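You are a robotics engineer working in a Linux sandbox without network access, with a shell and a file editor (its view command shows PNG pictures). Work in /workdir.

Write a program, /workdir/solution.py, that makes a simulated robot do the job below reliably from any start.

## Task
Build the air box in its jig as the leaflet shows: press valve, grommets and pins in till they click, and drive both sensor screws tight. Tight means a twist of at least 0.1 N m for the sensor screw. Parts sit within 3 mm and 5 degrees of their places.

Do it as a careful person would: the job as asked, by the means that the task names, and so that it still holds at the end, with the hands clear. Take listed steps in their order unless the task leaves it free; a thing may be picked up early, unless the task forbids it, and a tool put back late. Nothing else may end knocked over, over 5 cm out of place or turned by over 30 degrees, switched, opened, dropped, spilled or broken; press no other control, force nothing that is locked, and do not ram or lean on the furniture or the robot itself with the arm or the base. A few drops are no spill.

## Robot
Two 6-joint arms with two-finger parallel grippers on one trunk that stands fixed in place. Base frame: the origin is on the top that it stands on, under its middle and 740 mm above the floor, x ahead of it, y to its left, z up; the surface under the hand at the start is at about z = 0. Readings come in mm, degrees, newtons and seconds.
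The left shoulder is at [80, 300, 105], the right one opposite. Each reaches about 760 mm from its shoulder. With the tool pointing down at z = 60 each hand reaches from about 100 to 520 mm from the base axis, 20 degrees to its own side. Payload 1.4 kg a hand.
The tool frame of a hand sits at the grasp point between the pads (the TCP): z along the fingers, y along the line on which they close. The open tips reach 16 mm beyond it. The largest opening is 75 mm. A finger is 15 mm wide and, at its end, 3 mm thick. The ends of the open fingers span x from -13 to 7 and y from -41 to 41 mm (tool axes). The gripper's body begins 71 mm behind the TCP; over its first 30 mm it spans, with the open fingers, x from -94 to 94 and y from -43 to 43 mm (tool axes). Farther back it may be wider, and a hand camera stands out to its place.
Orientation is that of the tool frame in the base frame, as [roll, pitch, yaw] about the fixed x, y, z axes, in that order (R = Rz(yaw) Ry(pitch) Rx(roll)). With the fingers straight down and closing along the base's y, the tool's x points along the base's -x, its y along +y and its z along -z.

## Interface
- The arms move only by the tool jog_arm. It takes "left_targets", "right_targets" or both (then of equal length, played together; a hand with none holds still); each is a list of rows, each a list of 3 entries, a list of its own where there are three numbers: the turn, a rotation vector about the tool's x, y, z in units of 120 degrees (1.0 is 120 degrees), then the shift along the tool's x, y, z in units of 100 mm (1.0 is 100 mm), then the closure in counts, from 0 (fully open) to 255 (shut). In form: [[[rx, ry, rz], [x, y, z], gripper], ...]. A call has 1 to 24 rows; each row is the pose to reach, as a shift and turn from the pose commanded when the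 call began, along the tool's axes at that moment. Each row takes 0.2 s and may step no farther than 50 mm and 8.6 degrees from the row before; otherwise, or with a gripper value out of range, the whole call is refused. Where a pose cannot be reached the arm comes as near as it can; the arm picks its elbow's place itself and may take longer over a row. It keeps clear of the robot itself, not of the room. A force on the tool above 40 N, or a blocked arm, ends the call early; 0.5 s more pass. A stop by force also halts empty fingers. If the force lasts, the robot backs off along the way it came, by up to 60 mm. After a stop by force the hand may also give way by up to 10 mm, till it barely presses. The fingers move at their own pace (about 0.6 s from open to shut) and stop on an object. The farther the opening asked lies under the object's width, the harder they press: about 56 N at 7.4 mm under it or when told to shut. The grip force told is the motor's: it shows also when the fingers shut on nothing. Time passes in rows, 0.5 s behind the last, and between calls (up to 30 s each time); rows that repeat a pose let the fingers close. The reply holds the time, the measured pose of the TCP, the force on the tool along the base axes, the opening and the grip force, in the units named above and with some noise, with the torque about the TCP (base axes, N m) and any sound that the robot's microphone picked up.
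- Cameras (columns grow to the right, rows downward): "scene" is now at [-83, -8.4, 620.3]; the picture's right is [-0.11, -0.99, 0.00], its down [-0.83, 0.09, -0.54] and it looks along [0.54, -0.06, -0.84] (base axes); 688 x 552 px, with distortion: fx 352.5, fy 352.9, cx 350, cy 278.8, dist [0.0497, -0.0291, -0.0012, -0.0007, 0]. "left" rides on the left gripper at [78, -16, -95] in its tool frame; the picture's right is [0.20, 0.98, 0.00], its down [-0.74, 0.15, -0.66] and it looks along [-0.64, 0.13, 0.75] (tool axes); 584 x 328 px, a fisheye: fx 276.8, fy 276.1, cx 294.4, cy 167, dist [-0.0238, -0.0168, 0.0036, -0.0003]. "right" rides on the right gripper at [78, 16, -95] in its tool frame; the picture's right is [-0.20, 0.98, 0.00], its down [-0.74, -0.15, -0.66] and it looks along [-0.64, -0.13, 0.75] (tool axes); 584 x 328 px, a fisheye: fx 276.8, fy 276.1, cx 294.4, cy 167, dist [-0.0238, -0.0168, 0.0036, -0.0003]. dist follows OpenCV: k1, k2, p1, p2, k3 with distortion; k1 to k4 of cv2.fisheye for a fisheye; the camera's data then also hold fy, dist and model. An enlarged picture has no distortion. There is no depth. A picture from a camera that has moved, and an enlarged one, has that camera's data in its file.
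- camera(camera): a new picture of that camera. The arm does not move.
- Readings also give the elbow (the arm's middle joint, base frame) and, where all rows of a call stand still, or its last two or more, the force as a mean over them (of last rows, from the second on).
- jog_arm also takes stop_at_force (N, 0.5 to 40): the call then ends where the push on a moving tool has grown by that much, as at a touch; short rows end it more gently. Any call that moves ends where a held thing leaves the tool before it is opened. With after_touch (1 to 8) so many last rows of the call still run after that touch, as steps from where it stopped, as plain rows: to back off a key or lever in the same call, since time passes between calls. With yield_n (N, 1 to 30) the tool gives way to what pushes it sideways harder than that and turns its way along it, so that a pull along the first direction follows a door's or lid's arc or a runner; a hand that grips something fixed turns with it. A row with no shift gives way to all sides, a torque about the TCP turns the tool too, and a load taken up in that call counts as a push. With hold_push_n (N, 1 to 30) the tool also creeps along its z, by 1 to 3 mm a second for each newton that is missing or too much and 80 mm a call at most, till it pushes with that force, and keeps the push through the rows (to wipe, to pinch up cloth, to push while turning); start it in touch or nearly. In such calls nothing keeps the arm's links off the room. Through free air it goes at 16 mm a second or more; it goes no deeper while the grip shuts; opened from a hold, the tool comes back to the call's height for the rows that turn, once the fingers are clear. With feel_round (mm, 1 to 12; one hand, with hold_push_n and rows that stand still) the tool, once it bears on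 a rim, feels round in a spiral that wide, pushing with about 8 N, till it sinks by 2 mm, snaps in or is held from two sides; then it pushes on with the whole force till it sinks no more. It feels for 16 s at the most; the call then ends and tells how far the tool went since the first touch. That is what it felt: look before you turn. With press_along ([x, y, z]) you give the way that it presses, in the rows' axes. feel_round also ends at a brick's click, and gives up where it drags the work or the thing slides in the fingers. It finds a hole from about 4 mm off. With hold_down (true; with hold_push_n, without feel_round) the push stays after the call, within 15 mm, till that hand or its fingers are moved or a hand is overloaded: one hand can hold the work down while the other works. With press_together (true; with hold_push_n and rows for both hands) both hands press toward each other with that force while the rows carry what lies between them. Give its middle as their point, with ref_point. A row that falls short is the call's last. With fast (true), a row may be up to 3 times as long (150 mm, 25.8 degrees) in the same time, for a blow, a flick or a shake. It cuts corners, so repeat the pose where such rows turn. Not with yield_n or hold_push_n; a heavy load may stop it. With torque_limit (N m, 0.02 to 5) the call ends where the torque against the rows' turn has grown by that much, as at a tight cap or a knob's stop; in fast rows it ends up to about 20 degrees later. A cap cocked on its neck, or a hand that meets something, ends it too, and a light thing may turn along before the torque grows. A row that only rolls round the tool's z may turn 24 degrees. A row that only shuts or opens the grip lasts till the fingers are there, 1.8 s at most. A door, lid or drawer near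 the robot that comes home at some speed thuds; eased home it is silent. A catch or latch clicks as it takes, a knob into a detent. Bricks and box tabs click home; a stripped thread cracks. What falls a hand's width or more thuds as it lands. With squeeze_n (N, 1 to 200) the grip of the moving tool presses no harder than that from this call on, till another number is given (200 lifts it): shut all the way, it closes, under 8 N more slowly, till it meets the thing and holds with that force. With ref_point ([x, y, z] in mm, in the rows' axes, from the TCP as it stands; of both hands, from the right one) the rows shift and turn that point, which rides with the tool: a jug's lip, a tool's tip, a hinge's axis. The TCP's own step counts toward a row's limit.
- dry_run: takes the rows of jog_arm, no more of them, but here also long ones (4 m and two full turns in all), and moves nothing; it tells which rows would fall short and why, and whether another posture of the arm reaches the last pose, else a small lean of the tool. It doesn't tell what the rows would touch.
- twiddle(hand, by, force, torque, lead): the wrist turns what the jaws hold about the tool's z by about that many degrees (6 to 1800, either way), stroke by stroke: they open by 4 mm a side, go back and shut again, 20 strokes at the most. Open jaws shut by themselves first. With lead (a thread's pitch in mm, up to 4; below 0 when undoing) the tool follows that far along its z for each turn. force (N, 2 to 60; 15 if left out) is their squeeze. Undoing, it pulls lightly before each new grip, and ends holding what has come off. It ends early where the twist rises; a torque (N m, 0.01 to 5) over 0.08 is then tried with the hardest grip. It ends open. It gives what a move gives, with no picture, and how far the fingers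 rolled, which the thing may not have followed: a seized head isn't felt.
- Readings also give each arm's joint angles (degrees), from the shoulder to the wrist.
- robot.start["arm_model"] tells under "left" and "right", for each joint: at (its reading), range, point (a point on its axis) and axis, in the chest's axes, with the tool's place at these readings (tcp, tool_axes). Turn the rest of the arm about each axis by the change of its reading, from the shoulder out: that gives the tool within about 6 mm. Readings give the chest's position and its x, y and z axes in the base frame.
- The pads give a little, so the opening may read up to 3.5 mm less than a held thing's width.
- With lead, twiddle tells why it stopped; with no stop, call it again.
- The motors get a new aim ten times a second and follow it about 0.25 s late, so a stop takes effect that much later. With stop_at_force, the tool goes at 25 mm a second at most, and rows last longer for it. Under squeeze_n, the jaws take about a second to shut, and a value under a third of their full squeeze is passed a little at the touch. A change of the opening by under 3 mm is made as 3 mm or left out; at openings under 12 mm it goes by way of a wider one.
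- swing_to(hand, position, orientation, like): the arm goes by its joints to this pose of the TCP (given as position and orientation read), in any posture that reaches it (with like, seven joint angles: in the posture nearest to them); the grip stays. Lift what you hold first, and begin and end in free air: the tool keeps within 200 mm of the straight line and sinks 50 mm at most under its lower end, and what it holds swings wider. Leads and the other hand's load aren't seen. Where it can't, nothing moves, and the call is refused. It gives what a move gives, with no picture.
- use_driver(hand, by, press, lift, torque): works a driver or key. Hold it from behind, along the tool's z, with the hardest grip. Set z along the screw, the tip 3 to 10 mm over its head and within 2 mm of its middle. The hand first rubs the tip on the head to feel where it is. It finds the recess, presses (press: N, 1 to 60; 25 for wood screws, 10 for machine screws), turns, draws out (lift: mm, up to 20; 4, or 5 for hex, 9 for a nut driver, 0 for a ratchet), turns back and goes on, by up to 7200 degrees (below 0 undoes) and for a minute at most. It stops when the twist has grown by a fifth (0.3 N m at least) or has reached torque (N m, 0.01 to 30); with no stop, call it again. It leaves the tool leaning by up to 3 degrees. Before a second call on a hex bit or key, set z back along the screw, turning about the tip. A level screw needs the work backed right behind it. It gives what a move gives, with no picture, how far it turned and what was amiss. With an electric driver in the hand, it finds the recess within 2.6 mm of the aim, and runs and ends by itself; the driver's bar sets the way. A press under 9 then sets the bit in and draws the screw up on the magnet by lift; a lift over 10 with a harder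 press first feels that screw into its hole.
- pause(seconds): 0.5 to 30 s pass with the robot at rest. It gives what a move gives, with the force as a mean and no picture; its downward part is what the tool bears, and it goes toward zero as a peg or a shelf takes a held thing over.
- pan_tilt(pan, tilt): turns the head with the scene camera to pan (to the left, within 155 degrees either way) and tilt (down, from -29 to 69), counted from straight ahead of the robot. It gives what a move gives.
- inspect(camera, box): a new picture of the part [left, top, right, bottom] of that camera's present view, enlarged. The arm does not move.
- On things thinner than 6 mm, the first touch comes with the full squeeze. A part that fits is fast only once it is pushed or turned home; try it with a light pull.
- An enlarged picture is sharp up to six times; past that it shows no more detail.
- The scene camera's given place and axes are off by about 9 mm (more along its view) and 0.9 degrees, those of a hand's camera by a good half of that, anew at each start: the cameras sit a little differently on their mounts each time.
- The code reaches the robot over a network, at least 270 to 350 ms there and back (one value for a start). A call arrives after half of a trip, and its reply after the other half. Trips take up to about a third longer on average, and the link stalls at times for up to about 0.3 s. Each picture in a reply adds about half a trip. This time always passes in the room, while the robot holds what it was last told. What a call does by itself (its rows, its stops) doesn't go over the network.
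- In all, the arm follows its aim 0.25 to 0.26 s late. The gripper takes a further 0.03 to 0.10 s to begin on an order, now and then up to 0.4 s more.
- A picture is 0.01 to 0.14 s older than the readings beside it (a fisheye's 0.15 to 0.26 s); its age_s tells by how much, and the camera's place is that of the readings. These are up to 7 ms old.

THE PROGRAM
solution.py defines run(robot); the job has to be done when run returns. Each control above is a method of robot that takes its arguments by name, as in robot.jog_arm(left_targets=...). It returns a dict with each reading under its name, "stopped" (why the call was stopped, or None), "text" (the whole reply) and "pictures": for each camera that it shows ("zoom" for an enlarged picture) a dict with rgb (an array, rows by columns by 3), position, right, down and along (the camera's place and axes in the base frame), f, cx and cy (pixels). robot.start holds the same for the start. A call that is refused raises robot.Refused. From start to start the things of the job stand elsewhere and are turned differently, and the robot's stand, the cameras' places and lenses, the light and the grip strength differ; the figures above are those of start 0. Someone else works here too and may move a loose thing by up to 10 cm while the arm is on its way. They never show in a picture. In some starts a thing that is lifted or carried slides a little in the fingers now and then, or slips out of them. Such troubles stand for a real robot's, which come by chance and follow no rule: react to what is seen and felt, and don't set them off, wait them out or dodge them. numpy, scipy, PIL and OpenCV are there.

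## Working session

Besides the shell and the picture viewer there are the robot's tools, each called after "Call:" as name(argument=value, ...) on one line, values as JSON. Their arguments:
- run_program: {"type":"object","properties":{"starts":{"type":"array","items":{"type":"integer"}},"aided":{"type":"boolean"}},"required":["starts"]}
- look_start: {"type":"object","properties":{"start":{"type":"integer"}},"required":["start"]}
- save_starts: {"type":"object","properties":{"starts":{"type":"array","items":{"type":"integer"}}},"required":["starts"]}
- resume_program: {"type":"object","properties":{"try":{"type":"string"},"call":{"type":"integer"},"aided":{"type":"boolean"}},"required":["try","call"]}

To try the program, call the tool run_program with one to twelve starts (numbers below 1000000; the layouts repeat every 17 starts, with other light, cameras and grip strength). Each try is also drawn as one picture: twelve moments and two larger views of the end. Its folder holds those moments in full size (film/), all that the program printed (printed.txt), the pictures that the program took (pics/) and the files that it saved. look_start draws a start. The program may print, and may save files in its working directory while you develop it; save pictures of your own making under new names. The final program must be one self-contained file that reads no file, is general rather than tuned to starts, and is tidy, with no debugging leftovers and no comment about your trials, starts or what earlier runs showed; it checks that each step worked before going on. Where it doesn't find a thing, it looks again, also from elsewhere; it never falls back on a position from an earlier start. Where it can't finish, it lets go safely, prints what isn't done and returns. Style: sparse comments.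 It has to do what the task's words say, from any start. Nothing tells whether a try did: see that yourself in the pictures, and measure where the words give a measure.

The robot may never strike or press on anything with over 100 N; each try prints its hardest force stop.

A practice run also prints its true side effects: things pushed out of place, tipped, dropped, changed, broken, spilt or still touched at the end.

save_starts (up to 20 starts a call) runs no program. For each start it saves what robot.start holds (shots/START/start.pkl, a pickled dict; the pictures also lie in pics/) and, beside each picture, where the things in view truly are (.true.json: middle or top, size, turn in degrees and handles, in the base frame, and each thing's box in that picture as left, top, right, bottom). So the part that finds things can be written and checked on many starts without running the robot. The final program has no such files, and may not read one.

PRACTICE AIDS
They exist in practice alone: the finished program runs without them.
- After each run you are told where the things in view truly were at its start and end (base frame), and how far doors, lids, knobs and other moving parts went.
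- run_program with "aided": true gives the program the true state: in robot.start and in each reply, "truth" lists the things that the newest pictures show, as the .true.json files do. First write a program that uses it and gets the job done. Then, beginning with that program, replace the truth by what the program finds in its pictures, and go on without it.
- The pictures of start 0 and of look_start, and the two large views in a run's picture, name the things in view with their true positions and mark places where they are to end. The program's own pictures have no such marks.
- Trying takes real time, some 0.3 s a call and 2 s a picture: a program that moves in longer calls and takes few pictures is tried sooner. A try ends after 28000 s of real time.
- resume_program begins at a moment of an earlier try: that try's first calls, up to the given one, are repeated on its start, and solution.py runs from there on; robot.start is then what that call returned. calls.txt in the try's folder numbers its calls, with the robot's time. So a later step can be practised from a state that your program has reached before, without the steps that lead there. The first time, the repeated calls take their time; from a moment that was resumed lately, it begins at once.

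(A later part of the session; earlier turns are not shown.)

```bash
cd /workdir; cat src/f_plan.py
```

```text
# ---------------------------------------------------------------- grips

TIP = np.array([[6.5, 0, 15.5], [-4, 0, 15.5], [-7.5, 0, 12]])
PAD = np.array([1., 0, 8])
# Round parts as radius and height of the head, and radius and length of the shank.
HEADS = {'valve': (11, 11, 7, 7.2), 'grommet': (14.5, 10.8, 10, 11), 'pin': (8, 13, 4, 16), 'screw': (5.4, 4.1, 2.9, 14)}
NARROW = 5
ROUND_SCREW = 2 * HEADS['screw'][0] + NARROW


def hand_outline():
    """Points on the shut hand and wrist as x, y, z, the finger that carries them and their class of margin."""
    points = []
    for z in np.r_[15.5, 12:-13:-4, -20:-61:-8]:
        back, front, thick = (np.interp(-z, -FINGER[:, 0], FINGER[:, k]) for k in (1, 2, 3))
        points += [(x, side * y, z, side, 1 + (z < -15)) for x in np.linspace(back, front, 2 + (z > 15) + 2 * (z < -15))
                   for y in (0, thick) for side in (-1, 1)]
    points += [(x, y, z, 0, 3) for x in np.linspace(-94, 12, 6) for y in np.linspace(-43, 43, 5) for z in (-66, -95)]
    points += [(x, y, z, 0, 3) for x, z in ((35, -85), (55, -85), (78, -90), (95, -88), (106, -108), (95, -128))
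               for y in (-34, -11, 11, 34)]
    points += [(30 * math.cos(t) - 44, 30 * math.sin(t), z, 0, 3) for t in np.arange(8) * math.pi / 4
               for z in (-115, -140, -165)]
    return np.array(points)


HAND = hand_outline()


def hand_points(opening):
    return HAND[:, :3] + np.multiply.outer(np.multiply.outer(opening / 2, HAND[:, 3]), (0, 1, 0))


def opening_for(kind, width):
    return np.minimum(width + (16 if kind in LARGE else 10 if kind == 'screw' else 12), OPEN)


class Grips:
    """Tool poses in a part's frame with their widths and costs, and the turns that leave the part the same."""

    def __init__(self, grips, turns=(0,), clear_of=None):
        if clear_of:
            grips = [g for g in grips if clear_of.distance(apply(g[0], hand_points(g[1] + 8))).min() > 1]
        self.poses, self.widths, self.costs = map(np.array, zip(*grips))
        self.angles, self.turns = turns, np.array([pose(R=rz(a)) for a in turns])


def reaching(R, centre, beyond):
    """A tool pose with its pads at a point on a lying part's axis and its tips no farther than beyond past the axis."""
    tool = centre - R @ PAD
    side = np.sign(R[0, 2])
    tool[0] -= side * max(0, (side * (tool + TIP @ R.T)[:, 0]).max() - beyond)
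    return pose(tool, R)


def round_grips(radius, height, shank, length):
    """Grips across a round head from all angles, and some across the shank or end to end that only serve to carry."""
    grips, flat = [], height < 5
    beyond = radius - min(2, .15 * radius)
    ways = [(lean, beyond, 0.) for lean in range(-175, 181, 5)] + [(lean, 2.8, 1.5) for lean in range(30, 60, 5) if flat]
    for lean, past, cost in ways:
        T = reaching(ry(180 + lean), np.array([0, 0, height / 2]), past)
        tips = apply(T, TIP)[:, 2]
        T[2, 3] += max(0, (-4 if flat else 2) - tips.min()) * (abs(lean) < 70)
        T[2, 3] -= max(0, tips.max() - height + 2) * (abs(lean) > 110)
        grips.append((T, 2 * radius, cost))
    past = shank if flat else beyond
    for flip in (0, 180):
        endwise = reaching(ry(90) @ rz(90 + flip), np.array([0, 0, (height - length) / 2]), past - 1)
        grips += [(endwise @ pose((-x, 0, 0)), height + length, 5 + x) for x in (0, 3.5)]
        if length > 12:
            grips += [(reaching(ry(90 + lean) @ rz(flip), np.array([0, 0, -.62 * length]), past - .7), 2 * shank, 6.)
                      for lean in (-30, -15, 0, 15)]
    return Grips(grips, np.arange(0, 360, 7.5 if flat else 15))


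def side_grips(centre, width, turn, floor, most, cost=0., depths=(0,)):
    """Grips that close level across a place, leaning by up to most either way, with the tips above floor."""
    grips = []
    for flip, depth, lean in itertools.product((0, 180), depths, np.arange(-most, most + 1, 7.5)):
        R = rz(turn + flip) @ ry(180 + lean)
        tool = centre - R @ (PAD - depth * UP)
        tool[2] += max(0, floor - (tool + TIP @ R.T)[:, 2].min())
        grips.append((pose(tool, R), width, cost - .1 * depth))
    return grips


def on_tips(foot, R, x, width=0.):
    """A tool pose whose fingers' lowest corner is level with foot, and whose end is over it at x."""
    tool = foot - R @ (x, 0, TIP[0, 2])
    tool[2] += foot[2] - (tool + TIP @ R.T)[:, 2].min() + abs(R[2, 1]) * (width / 2 + FINGER[0, 3])
    return pose(tool, R)


GRIPS = {kind: round_grips(*sizes) for kind, sizes in HEADS.items()}
GRIPS['housing'] = Grips(
    [g for a in (-1, 1) for g in side_grips(np.array([0, 65.8 * a, 60]), 3.6, 0, 57, 37.5)
     + side_grips(np.array([96.5 * a, 0, 60]), 3.2, 90, 57, 37.5, 3)] + side_grips(np.array([0, 83, 26]), 38, 90, 10, 7.5, 4),
    clear_of=SHAPES['housing'])
GRIPS['filter'] = Grips(side_grips(np.array([0, 0, 46]), 12, 0, 41, 52.5)
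                        + side_grips(np.array([0, 0, 46]), 50, 90, 41, 52.5, 1), (0, 180), SHAPES['filter'])
GRIPS['cover'] = Grips(side_grips(np.array([-6, 0, 50]), 36, 0, 42, 60) + side_grips(np.array([54, 0, 65]), 44, 90, 59, 60, 1.5),
                       clear_of=SHAPES['cover'])
GRIPS['sensor'] = Grips(side_grips(np.array([0, 0, 14]), 23.2, 90, 7, 90, 0, (0, -5))
                        + side_grips(np.array([0, -6.2, 14]), 34.5, 0, 7, 90, 1, (0, -5)))
# The shut fingers with their lowest corner on the origin.
TOUCHES = Grips([(on_tips(np.zeros(3), ry(180 + lean), np.interp(lean, (-10, 10), (6.5, -4))), 0, 0.)
                 for lean in range(-50, 51, 10)], np.arange(0, 360, 15))


def resting(kind, R):
    """A part turned by R, standing on a level plane with its middle over the origin."""
    shape = SHAPES[kind]
    return pose(np.r_[-(R @ shape.middle)[:2], -(shape.corners @ R[2]).min()], R)


def stable_turns(shape, centre):
    faces = np.unique(ConvexHull(shape.corners).equations.round(3), axis=0)
    feet = centre - faces[:, :3] * (faces @ np.r_[centre, 1])[:, None]
    downs = faces[(feet @ faces[:, :3].T + faces[:, 3]).max(1) < .2, :3]
    return [turn_onto(down + [1e-6, 0, 0], -UP) for down in downs]


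RESTS = {kind: [resting(kind, R) for R in turns] for kind, turns in dict(
    **dict.fromkeys(PLATES + LARGE, [rz(0)]), sensor=stable_turns(SHAPES['sensor'], np.array([0, -1, 7.])),
    valve=map(ry, (0, 180, 90, 77, 64)), grommet=map(ry, (0, 180, 90, 78, 66)), pin=map(ry, (90, 180)),
    screw=map(ry, (78, 180))).items()}

# ---------------------------------------------------------------- room to move

MARGINS, GAPS = (0, 1, 4, 10, 25), np.array([0, 0, 2, 5, 40])
RISE = pose(UP) - pose()
CORNER, CELLS = np.array([-400, -1100]), np.array([1400, 2200])


def relief(thing):
    """The heights of a thing on the grid of cells, as its first cell and a patch."""
    corners = apply(thing.T, thing.shape.corners)
    first = np.floor(corners[:, :2].min(0)).astype(int) - 1
    patch = np.zeros(np.ceil(corners[:, :2].max(0)).astype(int) + 2 - first, np.float32)
    for planes, ball in zip(thing.shape.planes, thing.shape.balls):
        normals = planes[:, :3] @ thing.T[:3, :3].T
        ends, rise = planes[:, 3] + normals @ thing.T[:3, 3] + .3, np.where(np.abs(normals[:, 2]) < 1e-5, 1e-5, normals[:, 2])
        centre = apply(thing.T, ball[:3])[:2] - first
        (x0, y0), (x1, y1) = np.maximum(centre - ball[3] - 1, 0).astype(int), np.minimum(centre + ball[3] + 2, patch.shape).astype(int)
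        x, y = np.ogrid[x0 + first[0]:x1 + first[0], y0 + first[1]:y1 + first[1]]
        z = ((ends - normals[:, 0] * x[..., None]) - normals[:, 1] * y[..., None]) / rise
        top, bottom = z[..., rise > 0].min(-1), z[..., rise < 0].max(-1)
        patch[x0:x1, y0:y1] = np.maximum(patch[x0:x1, y0:y1], np.where(top >= bottom, top - .3, 0))
    return first - CORNER, patch


class Ground:
    """How high things stand on the bench, widened by each of the margins."""

    def __init__(self, things, unknown):
        self.heights = unknown.copy()
        for thing in things:
            if thing.relief is None or norm(between(thing.relief[0], thing.T)) > .3:
                thing.relief = thing.T, *relief(thing)
            _, (x, y), patch = thing.relief
            if min(x, y) >= 0 and np.all(np.add((x, y), patch.shape) <= CELLS):
                area = self.heights[x:x + patch.shape[0], y:y + patch.shape[1]]
                np.maximum(area, patch, out=area)
        self.maps = np.array([cv2.dilate(self.heights, np.ones((2 * m + 1,) * 2)) for m in MARGINS])

    def height(self, points, margin=1):
        x, y = np.moveaxis(np.clip(np.round(points[..., :2]).astype(int) - CORNER, 0, CELLS - 1), -1, 0)
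        return self.maps[margin, x, y]

    def clearance(self, arm, q, opening, load=None, care=0):
        """How far the arm at each of these readings is from touching the bench or itself; care shifts the margins."""
        frames = arm.frames(q)
        tool = frames[-1]
        hand = hand_points(np.broadcast_to(opening, len(q)))
        classes = HAND[:, 4].astype(int)
        if load is not None:
            hand = np.concatenate([hand, np.broadcast_to(load, (len(q), *load.shape))], 1)
            classes = np.r_[classes, np.ones(len(load), int)]
        points = hand @ tool[:, :3, :3].transpose(0, 2, 1) + tool[:, None, :3, 3]
        gaps = points[..., 2] - self.height(points, np.minimum(classes + care, 4)) - GAPS[classes]
        elbow, wrist, knuckle = (frame[:, None, :3, 3] for frame in frames[2:5])
        limbs = np.concatenate([elbow, (elbow + wrist) / 2, wrist, knuckle], 1)
        out = np.minimum(gaps.min(1), (limbs[..., 2] - self.height(limbs, 4) - GAPS[4]).min(1))
        return np.minimum(out, crowding(arm, q) - 50)


def crowding(arm, q):
    """How near the hand comes to the middle of the arm's own links, its foot or the pole."""
    frames = arm.frames(q)
    points = HAND[HAND[:, 2] > -130, :3][::3] @ frames[-1][:, :3, :3].transpose(0, 2, 1) + frames[-1][:, None, :3, 3]
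    foot, shoulder, elbow, wrist = (frame[:, None, :3, 3] for frame in frames[:4])
    out = norm(points[..., :2], axis=-1).min(1) + 12
    for a, b in ((foot * (1, 1, 0), foot), (shoulder, elbow), (elbow, wrist)):
        t = np.clip(np.sum((points - a) * (b - a), -1) / np.sum((b - a) ** 2, -1), 0, 1)
        out = np.minimum(out, norm(points - a - t[..., None] * (b - a), axis=-1).min(1))
    for posture in arm.refused:
        out[norm((q - posture) * (1, 1, 1, .7, .7, .4), axis=1) < 7] = 0
    return out


def climb(arm, q, heights):
    """Postures above q, leaning outward and drawn in as far as the wrist needs."""
    T, (out, axis) = arm.frames(q)[-1], rz(q[0]).T[:2]
    changes = sorted(itertools.product(range(0, 70, 2), (0, 15, 30, 60, 90)), key=lambda c: c[0] + c[1])
    poses = np.array([pose(T[:3, 3] - pull * out, rot(-lean * axis) @ T[:3, :3]) for lean, pull in changes])
    postures = [q]
    for height in heights:
        options = arm.reach(poses + height * RISE)
        options = options[leeway(options) > min(5, leeway(q) - .1)]
        postures.append(options[0] if len(options) else postures[-1])
    return postures


def resample(corners, step):
    """Joint angles along a chain of postures, about a step of the hand apart, and the way gone at each."""
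    corners = np.array(corners)
    way = np.r_[0, np.cumsum(1e-6 + norm(np.diff(corners, axis=0) * (7, 7, 6, 5, 5, 4.5), axis=1))]
    at = step(way[-1]) if callable(step) else np.linspace(0, way[-1], int(way[-1] / step) + 2)
    return np.array([np.interp(at, way, c) for c in corners.T]).T, at


def route(arm, start, goal, ground, opening, load):
    """A chain of postures that stays well clear of everything once it has left its ends, or None."""
    heights = (15, 30, 50, 75, 105, 140, 180, 230)
    up, down = climb(arm, start, heights), climb(arm, goal, heights)
    ends = np.minimum(ground.clearance(arm, np.array([start, goal]), opening, load), 0) - .5
    middle = np.array([0, -5, 85, 65, 0, 0.])
    chains = [up[:a + 1] + down[b::-1] for a in range(len(up)) for b in range(len(down))]
    chains += [up[:a + 1] + [np.r_[start[0], middle[1:]], np.r_[goal[0], middle[1:]]] + down[a::-1] for a in (3, 5, 8)]
    for chain in sorted(chains, key=lambda c: resample(c, 1e3)[1][-1]):
        path, _ = resample(chain, 14)
        tips = arm.frames(path)[-1][:, :3, 3]
        aside = np.minimum(*(norm((tips - end) * (1, 1, .05), axis=1) for end in tips[[0, -1]]))
        wide = ground.clearance(arm, path, opening, load, 3)
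        if np.all((wide > np.minimum(30, .3 * aside)) | (aside < 40)) and np.all(
                ground.clearance(arm, path, opening, load) >= ends.min() + np.minimum(.4 * aside, 15)):
            return chain


def grip_costs(arm, kind, T, ground, push=0., lift=30., grips=None, slack=0.):
    """What each grip, in each of the part's turns, costs with the part at T; inf where it can't be had."""
    grips = grips or GRIPS[kind]
    tools = T @ grips.turns[None] @ grips.poses[:, None]
    costs = np.full(tools.shape[:2], np.inf)
    k, s = np.nonzero((tools[..., 2, 2] < -.1) & (np.abs(tools[..., 2, 1]) < .45))
    tools = tools[k, s]
    q = arm.reach(tools)
    room = np.minimum(leeway(q), leeway(arm.reach(tools + lift * RISE)) + 2)
    if push:
        room = np.minimum(room, leeway(q + wind_up(arm.frames(q), -push * UP, tools[:, :3, 3])) + 2)
    keep = room > 3
    if keep.any():
        k, s, q, room, tools = (x[keep] for x in (k, s, q, room, tools))
        gap = ground.clearance(arm, q, opening_for(kind, grips.widths[k]))
        tight = gap < -slack
        if tight.any():
            gap[tight] = ground.clearance(arm, q[tight], grips.widths[k[tight]] + NARROW, care=-1)
        lean = np.arccos(np.clip(-tools[:, 2, 2], -1, 1)) / DEG
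        costs[k, s] = np.where(gap < -slack, np.inf, grips.costs[k] / 2 + (lean / 35) ** 2 + 40 * tools[:, 2, 1] ** 2
                               + 8 / room + .5 / (.3 + np.maximum(gap, 0)) - 2 * np.minimum(gap, 0)
                               + 3 * tight + np.maximum(110 - crowding(arm, q), 0) / 8)
    return costs


def cheapest_way(arms, kind, start, goals, stops, ground, ready):
    """The legs (arm, grip, where to) that bring a part to one of its goals, by way of stops if need be.

    A goal is (cost, pose, push, lift); a stop is (pose at which it is let go, pose in which it comes to rest).
    The arm that is ready is preferred.
    """
    def costs(T, *how, **options):
        return np.concatenate([grip_costs(arm, kind, T, ground, *how, **options).min(1) + arm.handicap[kind]
                               + (arm is not ready) for arm in arms])

    leave, enter = [costs(start, slack=2.5)], [np.inf]
    finish = np.array([goal[0] + costs(*goal[1:]) for goal in goals])
    best = [(0., [])]
    for extra in ([], stops):
        for release, rest in extra:
            enter.append(costs(release))
            leave.append(costs(rest) if np.isfinite(enter[-1]).any() else enter[-1])
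            best.append((np.inf, []))
        for _ in range(3 * bool(extra)):
            reached = np.array([total + c for (total, _), c in zip(best, leave)])
            for n in range(1, len(best)):
                i, k = np.unravel_index(np.argmin(reached + enter[n]), reached.shape)
                if reached[i, k] + enter[n][k] + 6 < best[n][0]:
                    best[n] = reached[i, k] + enter[n][k] + 6, best[i][1] + [(k, extra[n - 1][0])]
        totals = np.array([total + c for (total, _), c in zip(best, leave)])[:, None] + finish
        i, g, k = np.unravel_index(np.argmin(totals), totals.shape)
        if totals[i, g, k] < 12 or extra is stops:
            break
    if not np.isfinite(totals[i, g, k]):
        return None
    count = len(GRIPS[kind].poses)
    return totals[i, g, k], [(arms[k // count], k % count, T) for k, T in best[i][1] + [(k, goals[g][1])]]


def free_spots(ground, mat, radius, arms, keep_off, most=7):
    """Bare places on the mat where the arms work well, spread out, the roomiest first."""
    step = 4
    free = (mat & (ground.maps[2, ::step, ::step] < 1)).astype(np.uint8)
    room = step * cv2.distanceTransform(free, cv2.DIST_L2, 5)
    tall = step * cv2.distanceTransform((ground.maps[2, ::step, ::step] < 30).astype(np.uint8), cv2.DIST_L2, 5)
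    cells = np.argwhere(room > radius + 14)
    spots, room, tall = cells * step + CORNER, room[tuple(cells.T)], tall[tuple(cells.T)]
    reach = np.array([norm(spots - (60, 300 * arm.side), axis=1) for arm in arms])
    merit = np.minimum(room - radius, 50) + .5 * np.minimum(tall, 120) + .6 * np.minimum(norm(spots - keep_off, axis=1), 230)
    chosen = []
    for zone in itertools.islice(itertools.cycle([reach.max(0)] + list(reach)), most):
        value = merit - np.maximum(np.abs(zone - 290) - 50, 0)
        if len(value) and value.max() > 0:
            chosen.append(spots[value.argmax()])
            merit = merit - 3 * np.maximum(90 - norm(spots - chosen[-1], axis=1), 0)
    return chosen


def stops_for(kind, spots):
    """Where a part may be set down on its way, as (pose when let go, pose at rest)."""
    yaws = range(0, 360, 45)
    if kind in ('valve', 'grommet'):
        poses = [(ry(0), ry(0))] + [(rz(yaw) @ ry(tilt), rz(yaw) @ ry(90)) for yaw in yaws for tilt in (90, 102)]
    elif kind in HEADS:
        poses = [(rz(yaw) @ RESTS[kind][0][:3, :3],) * 2 for yaw in yaws]
    else:
        poses = [(rz(yaw) @ R,) * 2 for yaw in yaws for R in [rx(0), rx(-90)][:1 + (kind == 'sensor')]]
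    return [tuple(shifted(resting(kind, R), (*spot, 0)) for R in pair) for spot in spots for pair in poses]


def widest_stroke(arm, foot, ground):
    """The merit and the tool's poses of the best clockwise turn of the fingers round a screw that stands at foot."""
    step, best = 4, (-np.inf, None)
    outward = unit(np.cross(foot - (60, 300 * arm.side, 0), UP))
    for lean, x, tilt in itertools.product(range(-55, 51, 5), (-3.5, -1, 1.5, 4), (0, 4, 8)):
        start = on_tips(foot, ry(180 + lean), x)
        rise = apply(start, (x, 0, TIP[0, 2]))[2] - foot[2] + 5 * math.sin(tilt * DEG)
        if rise > 2.1 or x + 6.5 * math.sin(lean * DEG) > 5.5:
            continue
        tools = np.array([on_tips(foot, rot(tilt * outward) @ rz(-yaw) @ start[:3, :3], x, 11) for yaw in range(0, 360, step)])
        q = arm.reach(tools)
        good = (leeway(q) > 1.5) & (leeway(arm.reach(tools + 9 * RISE)) > 0)
        if good.any():
            good[good] = (ground.clearance(arm, q[good], ROUND_SCREW, care=-1) > -.6) & (crowding(arm, q[good]) > 75)
        for count in range(15, 4, -1):
            windows = (np.arange(len(tools))[:, None] + np.arange(count)) % len(tools)
            windows = windows[good[windows].all(1) & (np.abs(np.diff(q[windows], axis=1)).max((1, 2)) < 20)]
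            if len(windows):
                room = np.minimum(leeway(q)[windows].min(1), 8)
                merit = 10 * math.log(count - 2.5) - 2 * rise - .3 * tilt - abs(lean) / 30 + .2 * room.max()
                best = max(best, (merit, tools[windows[room.argmax()]]), key=lambda b: b[0])
                break
    return best
```

```bash
cd /workdir; cat dev/aid.py dev/eng.py dev/ed.py dev/p1.py dev/lay.py dev/rec.py lg.sh
```

```text
"""dev helpers: truth-seeded bench, logging"""
from lay import *
import lay,os,time
from rec import Rec
T0=time.time()
def log(*a):
    with open('log.txt','a') as f: print(f'[{time.time()-T0:4.0f}]',*a,file=f)
def things_of(r):
    t=r.get('truth',[]); return t.get('things',[]) if isinstance(t,dict) else t
def startno(): return int(os.getcwd().split('start')[-1].split('_')[0])
def truth_survey(bench,robot):
    s=startno()
    tr=things_of(robot.inspect(camera='scene',box=[0,0,688,552]))
    if not bench.all('jig'):
        for t in plates(s)[:3]: t.cov=spread((1.5,1.5,.3,.1,.1,.4)); bench.things.append(t)
        dx,dy=SHIFT[s%17]; bench.mat[420:1000,1100-700+dy:1100+500+dy]=True
    for t in truth(s%17):
        if not any(t['name']==u['name'] and (t['name'] not in ('mount grommet','locking pin','sensor screw') or norm(np.subtract(t['centre'],u['centre']))<15) for u in tr): tr.append(t)
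    for t in tr:
        x=from_truth(t)
        if x is None:
            b=Shape(50); b.block(-t['size'][0]/2,t['size'][0]/2,-t['size'][1]/2,t['size'][1]/2,0,t['foot_top_z'][1]); x=Thing(b.done(),pose((*t['centre'][:2],0),rz(t['yaw'])),'x')
        x.cov=spread((1.5,1.5,.4,.2,.2,.7)) if x.kind in LARGE else spread((2,2,.5,2,2,5))
        bench.things.append(x)
NPIC=[0]
def snap(view,things,others,tag):
    NPIC[0]+=1; os.makedirs('ov',exist_ok=True)
    cv2.imwrite(f'ov/{NPIC[0]:03d}_{tag}.jpg',overlay(view,things,others,1.4)[...,::-1],[1,88])
def instrument(robot):
    def wrapm(cls,name,fmt):
        f=getattr(cls,name)
        def g(self,*a,**k):
            try: r=f(self,*a,**k)
            except Exception as e: log(' ',name,'raised',repr(e)); raise
            fmt(self,r,a,k); return r
        setattr(cls,name,g)
    loc=Hand.locate
    def locate(self,view,others,unsure=()):
        T=view.T; m=loc(self,view,others,unsure)
        log('    locate',self.name[0],'d',between(T,view.T),[(x.kind[:3],round(view.support(x,others)[0],2)) for x in m]); return m
    Hand.locate=locate
    def looked(s,v,a,k):
        s._v=v
        if not a: snap(v,[t for t in s.bench.things if t.kind in SHAPES]+s.around()[-1:],s.around(),s.name[0]+'_look')
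    wrapm(Hand,'look',looked)
    pic=Arm.picture
    def picture(s,*a):
        v=pic(s,*a); os.makedirs('st',exist_ok=True)
        d={k:getattr(s,k) for k in ('name','x','P','q','way','eye','given_eye','grip','grip_width','width')}
        pickle.dump(dict(arm=d,held=s.bench.things.index(s.held) if s.held else None,things=[(t.kind,t.T,t.cov) for t in s.bench.things],pic=dict(rgb=cv2.imencode('.png',v.rgb)[1],f=v.f,cx=v.c[0]+.5,cy=v.c[1]+.5)),open(f'st/{NPIC[0]+1:03d}.pkl','wb'))
        return v
    Arm.picture=picture
    sp=Hand.see_part
    def see_part(s,part,*a,**k):
        T=part.T
        try: sp(s,part,*a,**k)
        finally:
            log('    see',part.kind,'d',between(T,part.T),'sup',s._v.support(part,s.around())); snap(s._v,[t for t in s.bench.things if t.kind in SHAPES]+s.around()[-1:],s.around(),s.name[0]+'_see')
    Hand.see_part=see_part
    sg=Hand.see_grip
    def see_grip(s,v):
        G=s.grip; r=sg(s,v); log('    grip d',between(G,s.grip),'sup',round(r,2),'w',s.width); return r
    Hand.see_grip=see_grip
    wrapm(Arm,'settle',lambda s,r,a,k: log('    settle',round(r,2)))
    pk=Hand.pick
    def pick(s,part,k):
        log('pick',s.name,part.kind,'k',k,'at',part.middle,'call',len(robot.log)); return pk(s,part,k)
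    Hand.pick=pick
    wrapm(Hand,'set_down',lambda s,r,a,k: log('set_down',a[0][:3,3],'call',len(robot.log)))
    wrapm(Hand,'enter',lambda s,r,a,k: log('  enter left',round(r,2),'off',between(a[0],s.T),'snd',s.sounds,'call',len(robot.log)))
    call=Arm.call
    def c(s,control,**k):
        try: call(s,control,**k)
        finally:
            ex=[l for l in robot.last['text'].splitlines() if not l.startswith(('left_','right_','time_s','chest','head','truth','left joints','right joints'))]
            if ex: log('    TEXT',ex[:3])
    Arm.call=c
def tru(robot,name):
    return [(t['centre'],t['yaw'],t['tilt']) for t in things_of(robot.inspect(camera='scene',box=[0,0,688,552])) if t['name'].endswith(name)]
def begin(robot):
    robot=Rec(robot); job=Job(robot); instrument(robot)
    for a in job.hands: a.play([READY,parked(a.side)]); a.is_parked=True
    truth_survey(job.bench,robot)
    return robot,job

def restore(path):
    d=pickle.load(open(path,'rb'))
    class R: start=pickle.load(open('/workdir/shots/0/start.pkl','rb'))
    b=Bench(R); all_=[]
    for k,T,c in d['things']:
        t=Thing(SHAPES.get(k),T,k); t.cov=c; all_.append(t)
    b.things=[t for t in all_ if t.shape]
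    h=Hand(R,d['arm']['name'],b); h.__dict__.update(d['arm']); h.held=all_[d['held']] if d['held'] is not None else None
    p=d['pic']; p['rgb']=cv2.imdecode(p['rgb'],1); v=View(p,None); v.T,v.cov,_=h.camera()
    return h,v


class _P(pickle.Pickler):
    def persistent_id(s,o):
        if isinstance(o,Rec): return 'robot'
        if isinstance(o,Shape):
            for k,v in SHAPES.items():
                if v is o: return k
        if isinstance(o,View): return 'none'
def checkpoint(robot,job,tag,**extra):
    n=getattr(robot,'base',0)+len(robot.log) if 'base' in robot.__dict__ else len(robot.log)
    os.makedirs('cp',exist_ok=True)
    for t in job.bench.things: t.relief=None
    import gzip
    with gzip.open(f'cp/{tag}.pkl','wb',1) as f: _P(f).dump((job,n,extra))
    log('CHECKPOINT',tag,'call',n)
def resume(robot,path):
    import gzip
    robot=Rec(robot)
    class U(pickle.Unpickler):
        def persistent_load(s,k): return robot if k=='robot' else None if k=='none' else SHAPES[k]
    job,n,extra=U(gzip.open(path)).load(); robot.base=n; instrument(robot)
    return robot,job,extra
import os,glob
for _f in sorted(glob.glob('/workdir/src/*.py')): exec(compile(open(_f).read(),_f,'exec'))
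np.set_printoptions(precision=2,suppress=True,linewidth=200)
def overlay(view,things,others=(),gain=1,zoom=1):
    im=(255*(view.rgb/255.)**(1/gain)).astype('u1')
    im=cv2.resize(im,None,fx=zoom,fy=zoom,interpolation=cv2.INTER_CUBIC)
    for t in things:
        p,u=view.visible(t,list(things)+list(others),3000)
        if len(p)==0: continue
        px,n=view.normals(apply(t.T,p),u@t.T[:3,:3].T); o,s=view.nearest_edges(px,n,1.5)
        for (x,y),a,b in zip((px+.5)*zoom-.5,o,s):
            cv2.circle(im,(int(x*16),int(y*16)),8*zoom+6,(0,255,255) if abs(a)<1.2 and b>.1 else (255,0,255),-1,cv2.LINE_AA,4)
    return im
def sub(f,a,b):
    f='/workdir/src/'+f if '/' not in f else f
    s=open(f).read(); assert s.count(a)==1,(f,s.count(a),a); open(f,'w').write(s.replace(a,b))
def cut(f,a,b,new):
    """replace from a up to (not including) b"""
    f='/workdir/src/'+f if '/' not in f else f
    s=open(f).read(); i=s.index(a); j=s.index(b,i+1) if b else len(s); open(f,'w').write(s[:i]+new+s[j:])
from lay import *
import time
class R: start=pickle.load(open('/workdir/shots/0/start.pkl','rb'))
def show(legs,kind):
    out=[]
    for n,(a,k,T) in enumerate(legs):
        G=GRIPS[kind].poses[k]
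        out.append(f"{a.name[0]}{angle(G[:3,2],-UP):.0f}"+(f"@{T[:2,3].round().astype(int).tolist()}".replace(' ','') if n<len(legs)-1 else ''))
    return ' '.join(out)
def scene(s):
    job=Job(R); b=job.bench
    b.things+=plates(s)[:3]+[x for x in map(from_truth,truth(s)) if x]
    for t in truth(s):
        if t['name'] not in NAMES and 'driver' not in t['name']:
            x=Shape(50); x.block(-t['size'][0]/2,t['size'][0]/2,-t['size'][1]/2,t['size'][1]/2,0,t['foot_top_z'][1]); b.things.append(Thing(x.done(),pose((*t['centre'][:2],0),rz(t['yaw'])),'x'))
    dx,dy=SHIFT[s]; b.mat[105:250,(1100-700+dy)//4:(1100+500+dy)//4]=True
    return job,b
if __name__=='__main__':
  for s in map(int,sys.argv[1:]):
    t0=time.time(); job,b=scene(s); jig=b.one('jig'); out=[]
    for t in list(job.in_the_way()):
        out.append('mv'+t.kind[:3]); r=job.plan(t,job.spots(t))
        if r is None: out.append(f'!!clear {t.kind}'); continue
        t.T=r[1][-1][2]
    for seat in SEATS:
        c=b.loose(seat.kind)
        if not c: continue
        t=c[0]; goal=job.home(seat)
        r=job.plan(t,job.goals(seat)); g=b.ground(t)
        if r is None:
            out.append(f'!!{t.kind}{t.middle.round()}({[int(np.isfinite(grip_costs(a,t.kind,T,g,*h)).sum()) for T,h in ((t.T,()),(goal,(seat.push,seat.lift))) for a in job.hands]})')
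        elif r[0]>11 or len(r[1])>1: out.append(f'{t.kind[:3]} {r[0]:.0f} '+show(r[1],t.kind)+(' TILT' if angle(r[1][-1][2][:3,2],UP)>2 else ''))
        t.T=goal; b.fitted.append(t)
    print(s,f'{time.time()-t0:.0f}s',' | '.join(out),flush=True)
import sys; sys.path[:0]=['/workdir/dev','/workdir']
from eng import *
import json,pickle
NAMES={'compact housing':'housing','panel filter':'filter','compact cover':'cover','plug-in sensor':'sensor','drain valve':'valve','mount grommet':'grommet','locking pin':'pin','sensor screw':'screw'}
SHIFT={0:(0,0),1:(0,0),2:(0,-100),3:(0,400),4:(0,-200),5:(0,300),6:(0,300),7:(0,0),8:(0,150),9:(-50,-50),10:(0,0),11:(-50,-50),12:(0,-100),13:(0,0),14:(0,0),15:(0,0),16:(0,-100)}
def truth(s):
    T=[]
    for c in ('scene','left','right'):
        for t in json.load(open(f'/workdir/shots/{s}/pics/000_{c}.true.json'))['things']:
            if not any(t['name']==u['name'] and t.get('centre')==u.get('centre') for u in T): T.append(t)
    return T
def from_truth(t):
    k=NAMES.get(t['name'])
    if not k: return None
    sh=SHAPES[k]
    R=rz(t['yaw'])@ry(t['tilt'])
    if k in ('pin','screw') or (k in HEADS and 20<t['tilt']<160): R=rz(t['yaw'])@ry(-t['tilt'])
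    if k=='driver': R=rz(t['yaw'])@ry(-t['tilt'])@ry(90)
    if k=='sensor' and t['tilt']>5: R=rz(t['yaw'])@rx(t['tilt'])
    return Thing(sh,pose(np.array(t['centre'])-R@sh.middle,R),k)
def plates(s):
    dx,dy=SHIFT[s%17]
    return [Thing(SHAPES[k],pose((x+dx,y+dy,0),rz(-90)),k) for k,x,y in (('jig',335,-100),('rack',295,205),('stand',295,-390))]+[Thing(SHAPES['pole'],pose(),'pole')]
import pickle,time
class Rec:
    """records calls"""
    def __init__(s,robot): s.robot=robot; s.start=robot.start; s.Refused=robot.Refused; s.log=[]; s.last=robot.start
    def __getattr__(s,n):
        def f(**k):
            r=getattr(s.robot,n)(**k); s.last=r
            s.log.append((n,k,{a:b for a,b in r.items() if a!='pictures'},{c:{a:b for a,b in p.items() if a!='rgb'} for c,p in r.get('pictures',{}).items()}))
            return r
        return f
    def save(s): pickle.dump(s.log,open('rec.pkl','wb'))
#!/bin/bash
# lg.sh RUN FROM_PATTERN [lines]
grep -v -E "locate|^\s+File|^\s+[~^]" runs/$1/log.txt | awk -v p="$2" '$0~p{f=1} f' | head -${3:-80} | sed -E 's/ +/ /g; s/\[ /[/g; s/(0\.[0-9]{2})[0-9]+/\1/g' | cut -c1-170
```

```bash
cd /workdir; cat src/e_arm.py
```

```text
# ---------------------------------------------------------------- the arms

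LOW, HIGH = np.array([-148, -88, 2, -88, -88, -118.]), np.array([148, 118, 175, 88, 88, 118.])
FOREARM, TOOL = np.array([-60, 0, 245.]), np.array([44, 0, 166.3])
STIFFNESS = np.array([80, 80, 80, 10, 10, 10.])
FRICTION = np.array([.4, 1, .8, .7, .55, .5])
PLAY = np.array([.14, .05, .02, .05, .05, .05])
OPEN = 75.
SUBSETS = [used for n in range(1, 7) for used in itertools.combinations(range(6), n)]


def hinge(axis, angles, offset):
    """Poses that are shifted by offset and then turned about one of their axes."""
    T = np.zeros(np.shape(angles) + (4, 4))
    i, j = (axis + 1) % 3, (axis + 2) % 3
    T[..., axis, axis] = T[..., 3, 3] = 1
    T[..., i, i] = T[..., j, j] = np.cos(angles * DEG)
    T[..., j, i] = np.sin(angles * DEG)
    T[..., i, j] = -T[..., j, i]
    T[..., :3, 3] = offset
    return T


def links(side, q):
    """The frames at the six joints and at the tool, for any number of joint vectors."""
    a, b, c, d, e, f = np.moveaxis(np.asarray(q, float), -1, 0)
    steps = [hinge(2, a, (60, 300 * side, 105.1)), hinge(1, b, (20, 0, 0)), hinge(1, c, (0, 0, 264)),
             hinge(1, d, FOREARM), hinge(0, -e, (0, 0, 74)), hinge(2, f, (0, 0, 0)), pose(TOOL)]
    return list(itertools.accumulate(steps, np.matmul))


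def solve(side, T):
    """Joint angles for any number of tool poses; nan where out of reach."""
    R = T[..., :3, :3]
    wrist = T[..., :3, 3] - R @ TOOL - (60, 300 * side, 105.1)
    a = np.arctan2(wrist[..., 1], wrist[..., 0])
    cos, sin = np.cos(a)[..., None], np.sin(a)[..., None]
    ahead, across = cos * R[..., 0, :] + sin * R[..., 1, :], cos * R[..., 1, :] - sin * R[..., 0, :]
    e = np.arcsin(np.clip(across[..., 2], -1, 1))
    f = np.arctan2(across[..., 0], across[..., 1])
    pitch = np.arctan2(ahead[..., 2], R[..., 2, 2])
    r = np.hypot(wrist[..., 0], wrist[..., 1]) - 20 - 74 * np.sin(pitch)
    z = wrist[..., 2] - 74 * np.cos(pitch)
    length = norm(FOREARM)
    k = (r * r + z * z - 264 ** 2 - length ** 2) / (2 * 264 * length)
    bend = np.arccos(np.where(np.abs(k) < 1, k, np.nan))
    b = np.arctan2(r, z) - np.arctan2(length * np.sin(bend), 264 + length * k)
    c = bend - math.atan2(FOREARM[0], FOREARM[2])
    return wrap(np.stack([a, b, c, pitch - b - c, e, f], -1) / DEG)


def leeway(q):
    """How far the joints are from their stops and the elbow from being straight."""
    room = np.minimum(np.minimum(q - LOW, HIGH - q).min(-1), np.minimum(q[..., 2] - 26, 82 - np.abs(q[..., 4])))
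    return np.nan_to_num(room, nan=-99.)


def jacobian(frames, point):
    """The nudge of a point on the tool for a degree at each joint."""
    axes = np.stack([sign * F[..., :3, k] for F, k, sign in zip(frames, (2, 1, 1, 1, 0, 2), (1, 1, 1, 1, -1, 1))], -2)
    arms = np.stack([point - F[..., :3, 3] for F in frames[:6]], -2)
    return np.swapaxes(np.concatenate([np.cross(axes, arms) * DEG, axes], -1), -1, -2)


def wind_up(frames, force, point):
    """How much farther the joints must be sent for a point of the tool to push with this force."""
    return force @ jacobian(frames, point)[..., :3, :] / (1000 * DEG * DEG * STIFFNESS)


def carried(lever):
    """Turns a nudge about one point into the same nudge about a point this far off."""
    M = np.eye(6)
    M[:3, 3:] = np.cross(np.eye(3), lever).T * DEG
    return M


def holding_torques(frames):
    masses = [(1.5, 2, (0, 0, 0)), (1., 2, FOREARM / 2), (.45, 3, (0, 0, 10)), (.4, 5, (0, 0, 35)), (.9, 6, (-25, 0, -95))]
    torques = np.zeros(6)
    for k, (mass, link, point) in enumerate(masses):
        point = (frames[1][:3, 3] + frames[2][:3, 3]) / 2 if k == 0 else apply(frames[link], point)
        torques[:k + 2] -= (9.81e-3 * mass / DEG * jacobian(frames, point)[2])[:k + 2]
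    return torques


def tool_pose(reply, name):
    return pose(reply[name + '_position'], Rotation.from_euler('xyz', reply[name + '_orientation'], degrees=True).as_matrix())


def rows_for(moves, openings):
    """Rows for the robot, with turns that go on past half a turn without a jump."""
    rows, turn = [], np.zeros(3)
    for move, opening in zip(moves, openings):
        v = rotvec(move)
        turn = min(v, v - 360 * unit(v), key=lambda x: norm(x - turn))
        rows.append([(turn / 120).tolist(), (move[:3, 3] / 100).tolist(), round(255 * (1 - np.clip(opening / OPEN, 0, 1)))])
    return rows


def camera_pose(picture):
    axes = np.column_stack([picture['right'], picture['down'], picture['along']])
    return pose(picture['position'], Rotation.from_matrix(axes).as_matrix())


class Setback(Exception):
    """A step failed in a way that a new look may mend."""


class Stopped(Setback):
    """A move ended early."""


class Arm:
    """One arm: its readings, a filter for where it truly is, and moves that allow for its soft joints.

    The filter holds joint offsets, give under the arm's weight, a nudge of the base, a nudge of the tool
    in its own axes, and what is left over near the present posture.
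    """
    OFFSETS, GIVE, BASE, MOUNT, LOCAL = slice(0, 6), slice(6, 10), slice(10, 16), slice(16, 22), slice(22, 28)
    LEFT_OVER = np.array([.7, .7, .7, .15, .15, .15])

    def __init__(self, robot, name):
        self.robot, self.name, self.side = robot, name, 1 if name == 'left' else -1
        self.x = np.zeros(28)
        self.x[self.GIVE] = .06, .03, .22, .3
        self.P = np.diag(np.square(np.r_[.7, .5, .5, 2, 2.5, 2.5, .06, .06, .15, .2, 7, 7, 2, .4, .6, .7,
                                         1.2, .6, 1.2, .5, .5, .5, self.LEFT_OVER]))
        self.lens = robot.start['pictures'][name]
        self.eye = self.given_eye = inv(tool_pose(robot.start, name)) @ camera_pose(self.lens)
        self.q, self.way = None, np.zeros(6)
        self.drag, self.drag_cov = np.c_[np.zeros(6), FRICTION], np.array([np.diag([.25, .2]) ** 2] * 6)
        self.held, self.calibrated, self.in_step = None, False, False
        self.opening, self.sounds, self.refused = OPEN, '', []
        self.read(robot.start)
        self.aim = self.q.copy()

    def read(self, reply):
        j = reply[self.name + '_joint angles']
        self.track(np.array([-self.side * j[0], j[1], j[3], j[4], self.side * (j[5] - 90), -self.side * j[6]]),
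                   tool_pose(reply, self.name))
        self.width, self.twist = reply[self.name + '_width'], reply[self.name + '_moment'][2]

    def track(self, q, T):
        """Takes the joint readings q, made finer by the tool's pose as read."""
        frames = links(self.side, q)
        J = jacobian(frames, T[:3, 3]) / np.array([[.1]] * 3 + [[.05]] * 3)
        q = q + np.linalg.solve(J.T @ J + 400 * np.eye(6), J.T @ (between(frames[-1], T) / ([.1] * 3 + [.05] * 3)))
        if self.q is not None:
            self.way = np.clip(self.way + (q - self.q) / .15, -1, 1)
            keep = np.ones(28)
            keep[self.LOCAL] = math.exp(-norm((q - self.q) * [2, 2, 2, 1, 1, .5]) / 120)
            self.x *= keep
            self.P *= np.outer(keep, keep)
            self.P[self.LOCAL, self.LOCAL] += np.diag(self.LEFT_OVER ** 2 * (1 - keep[-1] ** 2))
        self.q = q

    def model(self, q, way=0.):
        """The true tool pose at these readings, and how it changes with the filter's state."""
        torques = holding_torques(links(self.side, q))[1:5]
        frames = links(self.side, q + self.x[self.OFFSETS] + np.r_[0, self.x[self.GIVE] * torques, 0] - PLAY * way)
        foot = pose(frames[0][:3, 3])
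        T = nudged(foot, self.x[self.BASE]) @ inv(foot) @ frames[-1] @ nudged(np.eye(4), self.x[self.MOUNT])
        J = jacobian(frames, frames[-1][:3, 3])
        return nudged(T, self.x[self.LOCAL]), np.hstack(
            [J, J[:, 1:5] * torques, carried(T[:3, 3] - foot[:3, 3]), np.kron(np.eye(2), T[:3, :3]), np.eye(6)])

    @property
    def T(self):
        return self.model(self.q, self.way)[0]

    @property
    def offsets(self):
        """About what must be added to the readings to give the joints' true angles."""
        return self.x[self.OFFSETS] + np.r_[0, self.x[self.GIVE] * (5, 4, .3, 0), 0]

    @property
    def ends(self):
        """What must go before and after a pose of the nominal arm to give the true one."""
        foot = pose((60, 300 * self.side, 105))
        return nudged(foot, self.x[self.BASE]) @ inv(foot), nudged(np.eye(4), self.x[self.MOUNT])

    def frames(self, q):
        """Nearly the true frames of the joints and the tool, for any number of readings."""
        base, mount = self.ends
        *frames, tool = links(self.side, q + self.offsets)
        return [base @ frame for frame in frames] + [base @ tool @ mount]

    def reach(self, T):
        """Nearly the readings for any number of true tool poses."""
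        base, mount = self.ends
        return solve(self.side, inv(base) @ T @ inv(mount)) - self.offsets

    def joints(self, T, way=0.):
        """The readings at which the tool is truly at T."""
        q = rough = self.reach(T)
        for _ in range(3):
            if not np.isnan(q).any():
                q = q + rough - self.reach(self.model(q, way)[0])
        return q

    def camera(self):
        """The camera's pose, its covariance, and how it changes with the filter's state."""
        T, J = self.model(self.q, self.way)
        J = carried(T[:3, :3] @ self.eye[:3, 3]) @ J
        return T @ self.eye, J @ self.P @ J.T, J

    def picture(self, centre, radius=math.inf):
        """A view from the hand's camera that takes in a ball, or as much round its middle as there is."""
        p, size = apply(inv(self.camera()[0]), centre), np.array(self.lens['rgb'].shape[1::-1])
        half = np.clip(self.lens['f'] * radius / norm(p), size[0] / 12, size[1] / 2)
        middle = (self.lens['cx'], self.lens['cy']) + self.lens['f'] * angle(p, UP) * DEG * unit(p[:2])
        middle = np.clip(middle, half + (50, 0), size - half - (50, 0))
        zoom = self.robot.inspect(camera=self.name, box=np.r_[middle - half, middle + half].tolist())['pictures']['zoom']
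        T = camera_pose(zoom) @ inv(self.given_eye)
        if norm(between(links(self.side, self.q)[-1], T)) > .4:
            self.track(solve(self.side, T), T)
        T, cov, _ = self.camera()
        view = View(zoom, T)
        view.cov = cov
        return view

    def learn(self, seen, cov):
        """Takes in a camera pose that was fitted with camera() as its prior."""
        T, prior, J = self.camera()
        gain = self.P @ J.T @ np.linalg.inv(prior)
        self.x += gain @ between(T, seen)
        self.P += gain @ (cov - prior) @ gain.T

    def call(self, control, **arguments):
        try:
            reply = getattr(self.robot, control)(**arguments)
        except self.robot.Refused as refusal:
            self.aim, self.in_step = self.q.copy(), False
            raise Stopped(str(refusal)) from None
        self.read(reply)
        self.sounds += ''.join(line for line in reply['text'].splitlines() if line.startswith('heard'))
        if reply['stopped'] or 'out of reach' in reply['text']:
            self.aim, self.in_step = self.q.copy(), False
            self.drag_cov[:, 0, 0] += 1
            raise Stopped(reply['stopped'] or 'out of reach')

    def play(self, aims, openings=None):
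        """Sends the joints through these aims, one for each row, with more rows where a step is too long."""
        self.fall_in()
        rows, last = [], self.aim
        for aim, opening in zip(aims, openings or [self.opening] * len(aims)):
            aim = np.clip(aim, LOW + .3, HIGH - .3)
            for n in itertools.count(1):
                path = np.linspace(last, aim, n + 1)
                poses = links(self.side, path)[-1]
                if all(norm(d[:3]) < 46 and norm(d[3:]) < 8.3 for d in map(between, poses, poses[1:])):
                    break
            rows += [(q, T, opening) for q, T in zip(path[1:], poses[1:])]
            last = aim
        for first in range(0, len(rows), 24):
            path, poses, widths = zip(*rows[first:first + 24])
            targets = rows_for(inv(links(self.side, self.aim)[-1]) @ np.array(poses), widths)
            self.aim, self.opening = path[-1], widths[-1]
            self.call('jog_arm', **{self.name + '_targets': targets})

    def check(self, path, opening):
        """Asks whether the robot's own guard lets these postures pass, and remembers the first that it doesn't."""
        self.fall_in()
        rows = rows_for(inv(links(self.side, self.aim)[-1]) @ links(self.side, path)[-1], [opening] * len(path))
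        short = re.search(r'row (\d+): the arm would meet', self.robot.dry_run(**{self.name + '_targets': rows})['text'])
        if short:
            self.refused.append(path[int(short[1]) - 1])
            raise Setback('the arm would meet the robot')

    def fall_in(self):
        """After a stop the motors' aim is not known; a move to a pose given outright sets it again."""
        if not self.in_step:
            T = links(self.side, self.q)[-1]
            self.aim, self.in_step, self.drag[:, 0] = self.q.copy(), True, 0
            with suppress(Stopped):
                self.call('swing_to', hand=self.name, position=T[:3, 3].tolist(),
                          orientation=Rotation.from_matrix(T[:3, :3]).as_euler('xyz', degrees=True).tolist())

    def fingers(self, opening):
        self.play([self.aim], [opening])

    def lag(self, way):
        """How far the aim must lead each joint for it to move this way."""
        return self.drag[:, 0] + way * self.drag[:, 1]

    def steer(self, path, rest=2, free=True, push=0., opening=None):
        """Follows joint readings, a row for each, then rests. Without a push, it ends with the joints at ease."""
        before, path = self.q, np.array(path)
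        steps = np.diff(np.vstack([before, path]), axis=0)
        ways, way = [], np.zeros(6)
        for step in steps[::-1]:
            way = np.where(np.abs(step) > .03, np.sign(step), way)
            ways.insert(0, way)
        for k in range(1, len(ways)):
            ways[k] = np.where(ways[k] == 0, ways[k - 1], ways[k])
        aims = [q + self.lag(way) + push for q, way in zip(path, ways)]
        last = aims[-1]
        aims += [last] * rest + ([] if np.any(push) else [path[-1] + self.lag(0)])
        self.play(aims, None if opening is None else [opening] * len(aims))
        travel = np.abs(steps).sum(0)
        self.drag_cov += np.minimum(travel.max() / 25, 1) * np.diag([.2, .06]) ** 2 + np.diag([.04, .02]) ** 2
        for j in np.nonzero(ways[-1] * free)[0]:
            h = np.array([1, ways[-1][j]])
            gain = self.drag_cov[j] @ h / (h @ self.drag_cov[j] @ h + (.08 + .01 * min(travel.max(), 15)) ** 2)
            self.drag[j] += gain * np.clip(last[j] - self.q[j] - h @ self.drag[j], -1, 1)
            self.drag_cov[j] -= np.outer(gain, h @ self.drag_cov[j])
            self.way[j] = ways[-1][j]

    def line(self, T, step=12., **options):
        """A straight move of the tool, from where it is."""
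        start, d = self.T, between(self.T, T)
        n = math.ceil(max(norm(d[:3]) / step, norm(d[3:]) / 6, 1))
        way = np.clip((self.joints(T) - self.q) / .15 + self.way, -1, 1)
        path = np.array([self.joints(nudged(start, d * k / n), way) for k in range(1, n + 1)])
        if np.isnan(path).any():
            raise Stopped('out of reach')
        self.steer(np.where(np.abs(path - self.q).max(0) < .12, self.q, path), **options)

    def settle(self, T, point=(1, 0, 12), weights=None, within=.5, tries=5):
        """Brings a point of the tool to its place at T with as few joints as will do; gives what it is still off by.

        A joint cannot slide by less than a few tenths of a degree, so it backs off and comes again.
        """
        weights = np.diag([1, 1, 1, .25, .25, .25]) if weights is None else weights
        for attempt in range(tries + 1):
            here = self.T @ pose(point)
            d = weights @ between(here, T @ pose(point))
            if attempt == tries or norm(d) < within:
                return norm(d)
            J = weights @ jacobian(self.frames(self.q), here[:3, 3])
            options = []
            for used in map(list, SUBSETS):
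                step = np.zeros(6)
                step[used] = np.linalg.solve(J[:, used].T @ J[:, used] + .01 * np.eye(len(used)), J[:, used].T @ d)
                options.append((norm(np.r_[J @ step - d, .13 * J[:, used].ravel()]) + .02 * len(used), step, used))
            _, step, used = min(options, key=lambda o: o[0])
            way = np.zeros(6)
            way[used] = np.where(np.abs(step) > .45, np.sign(step), np.where(self.way < 0, -1, 1))[used]
            goal = self.q + step + PLAY * (way - self.way) * np.abs(way)
            back = np.where((goal - self.q) * way > .45, self.q, goal - .55 * way)
            self.steer([back] * 2 * bool(np.any(back != self.q)) + [goal])
```

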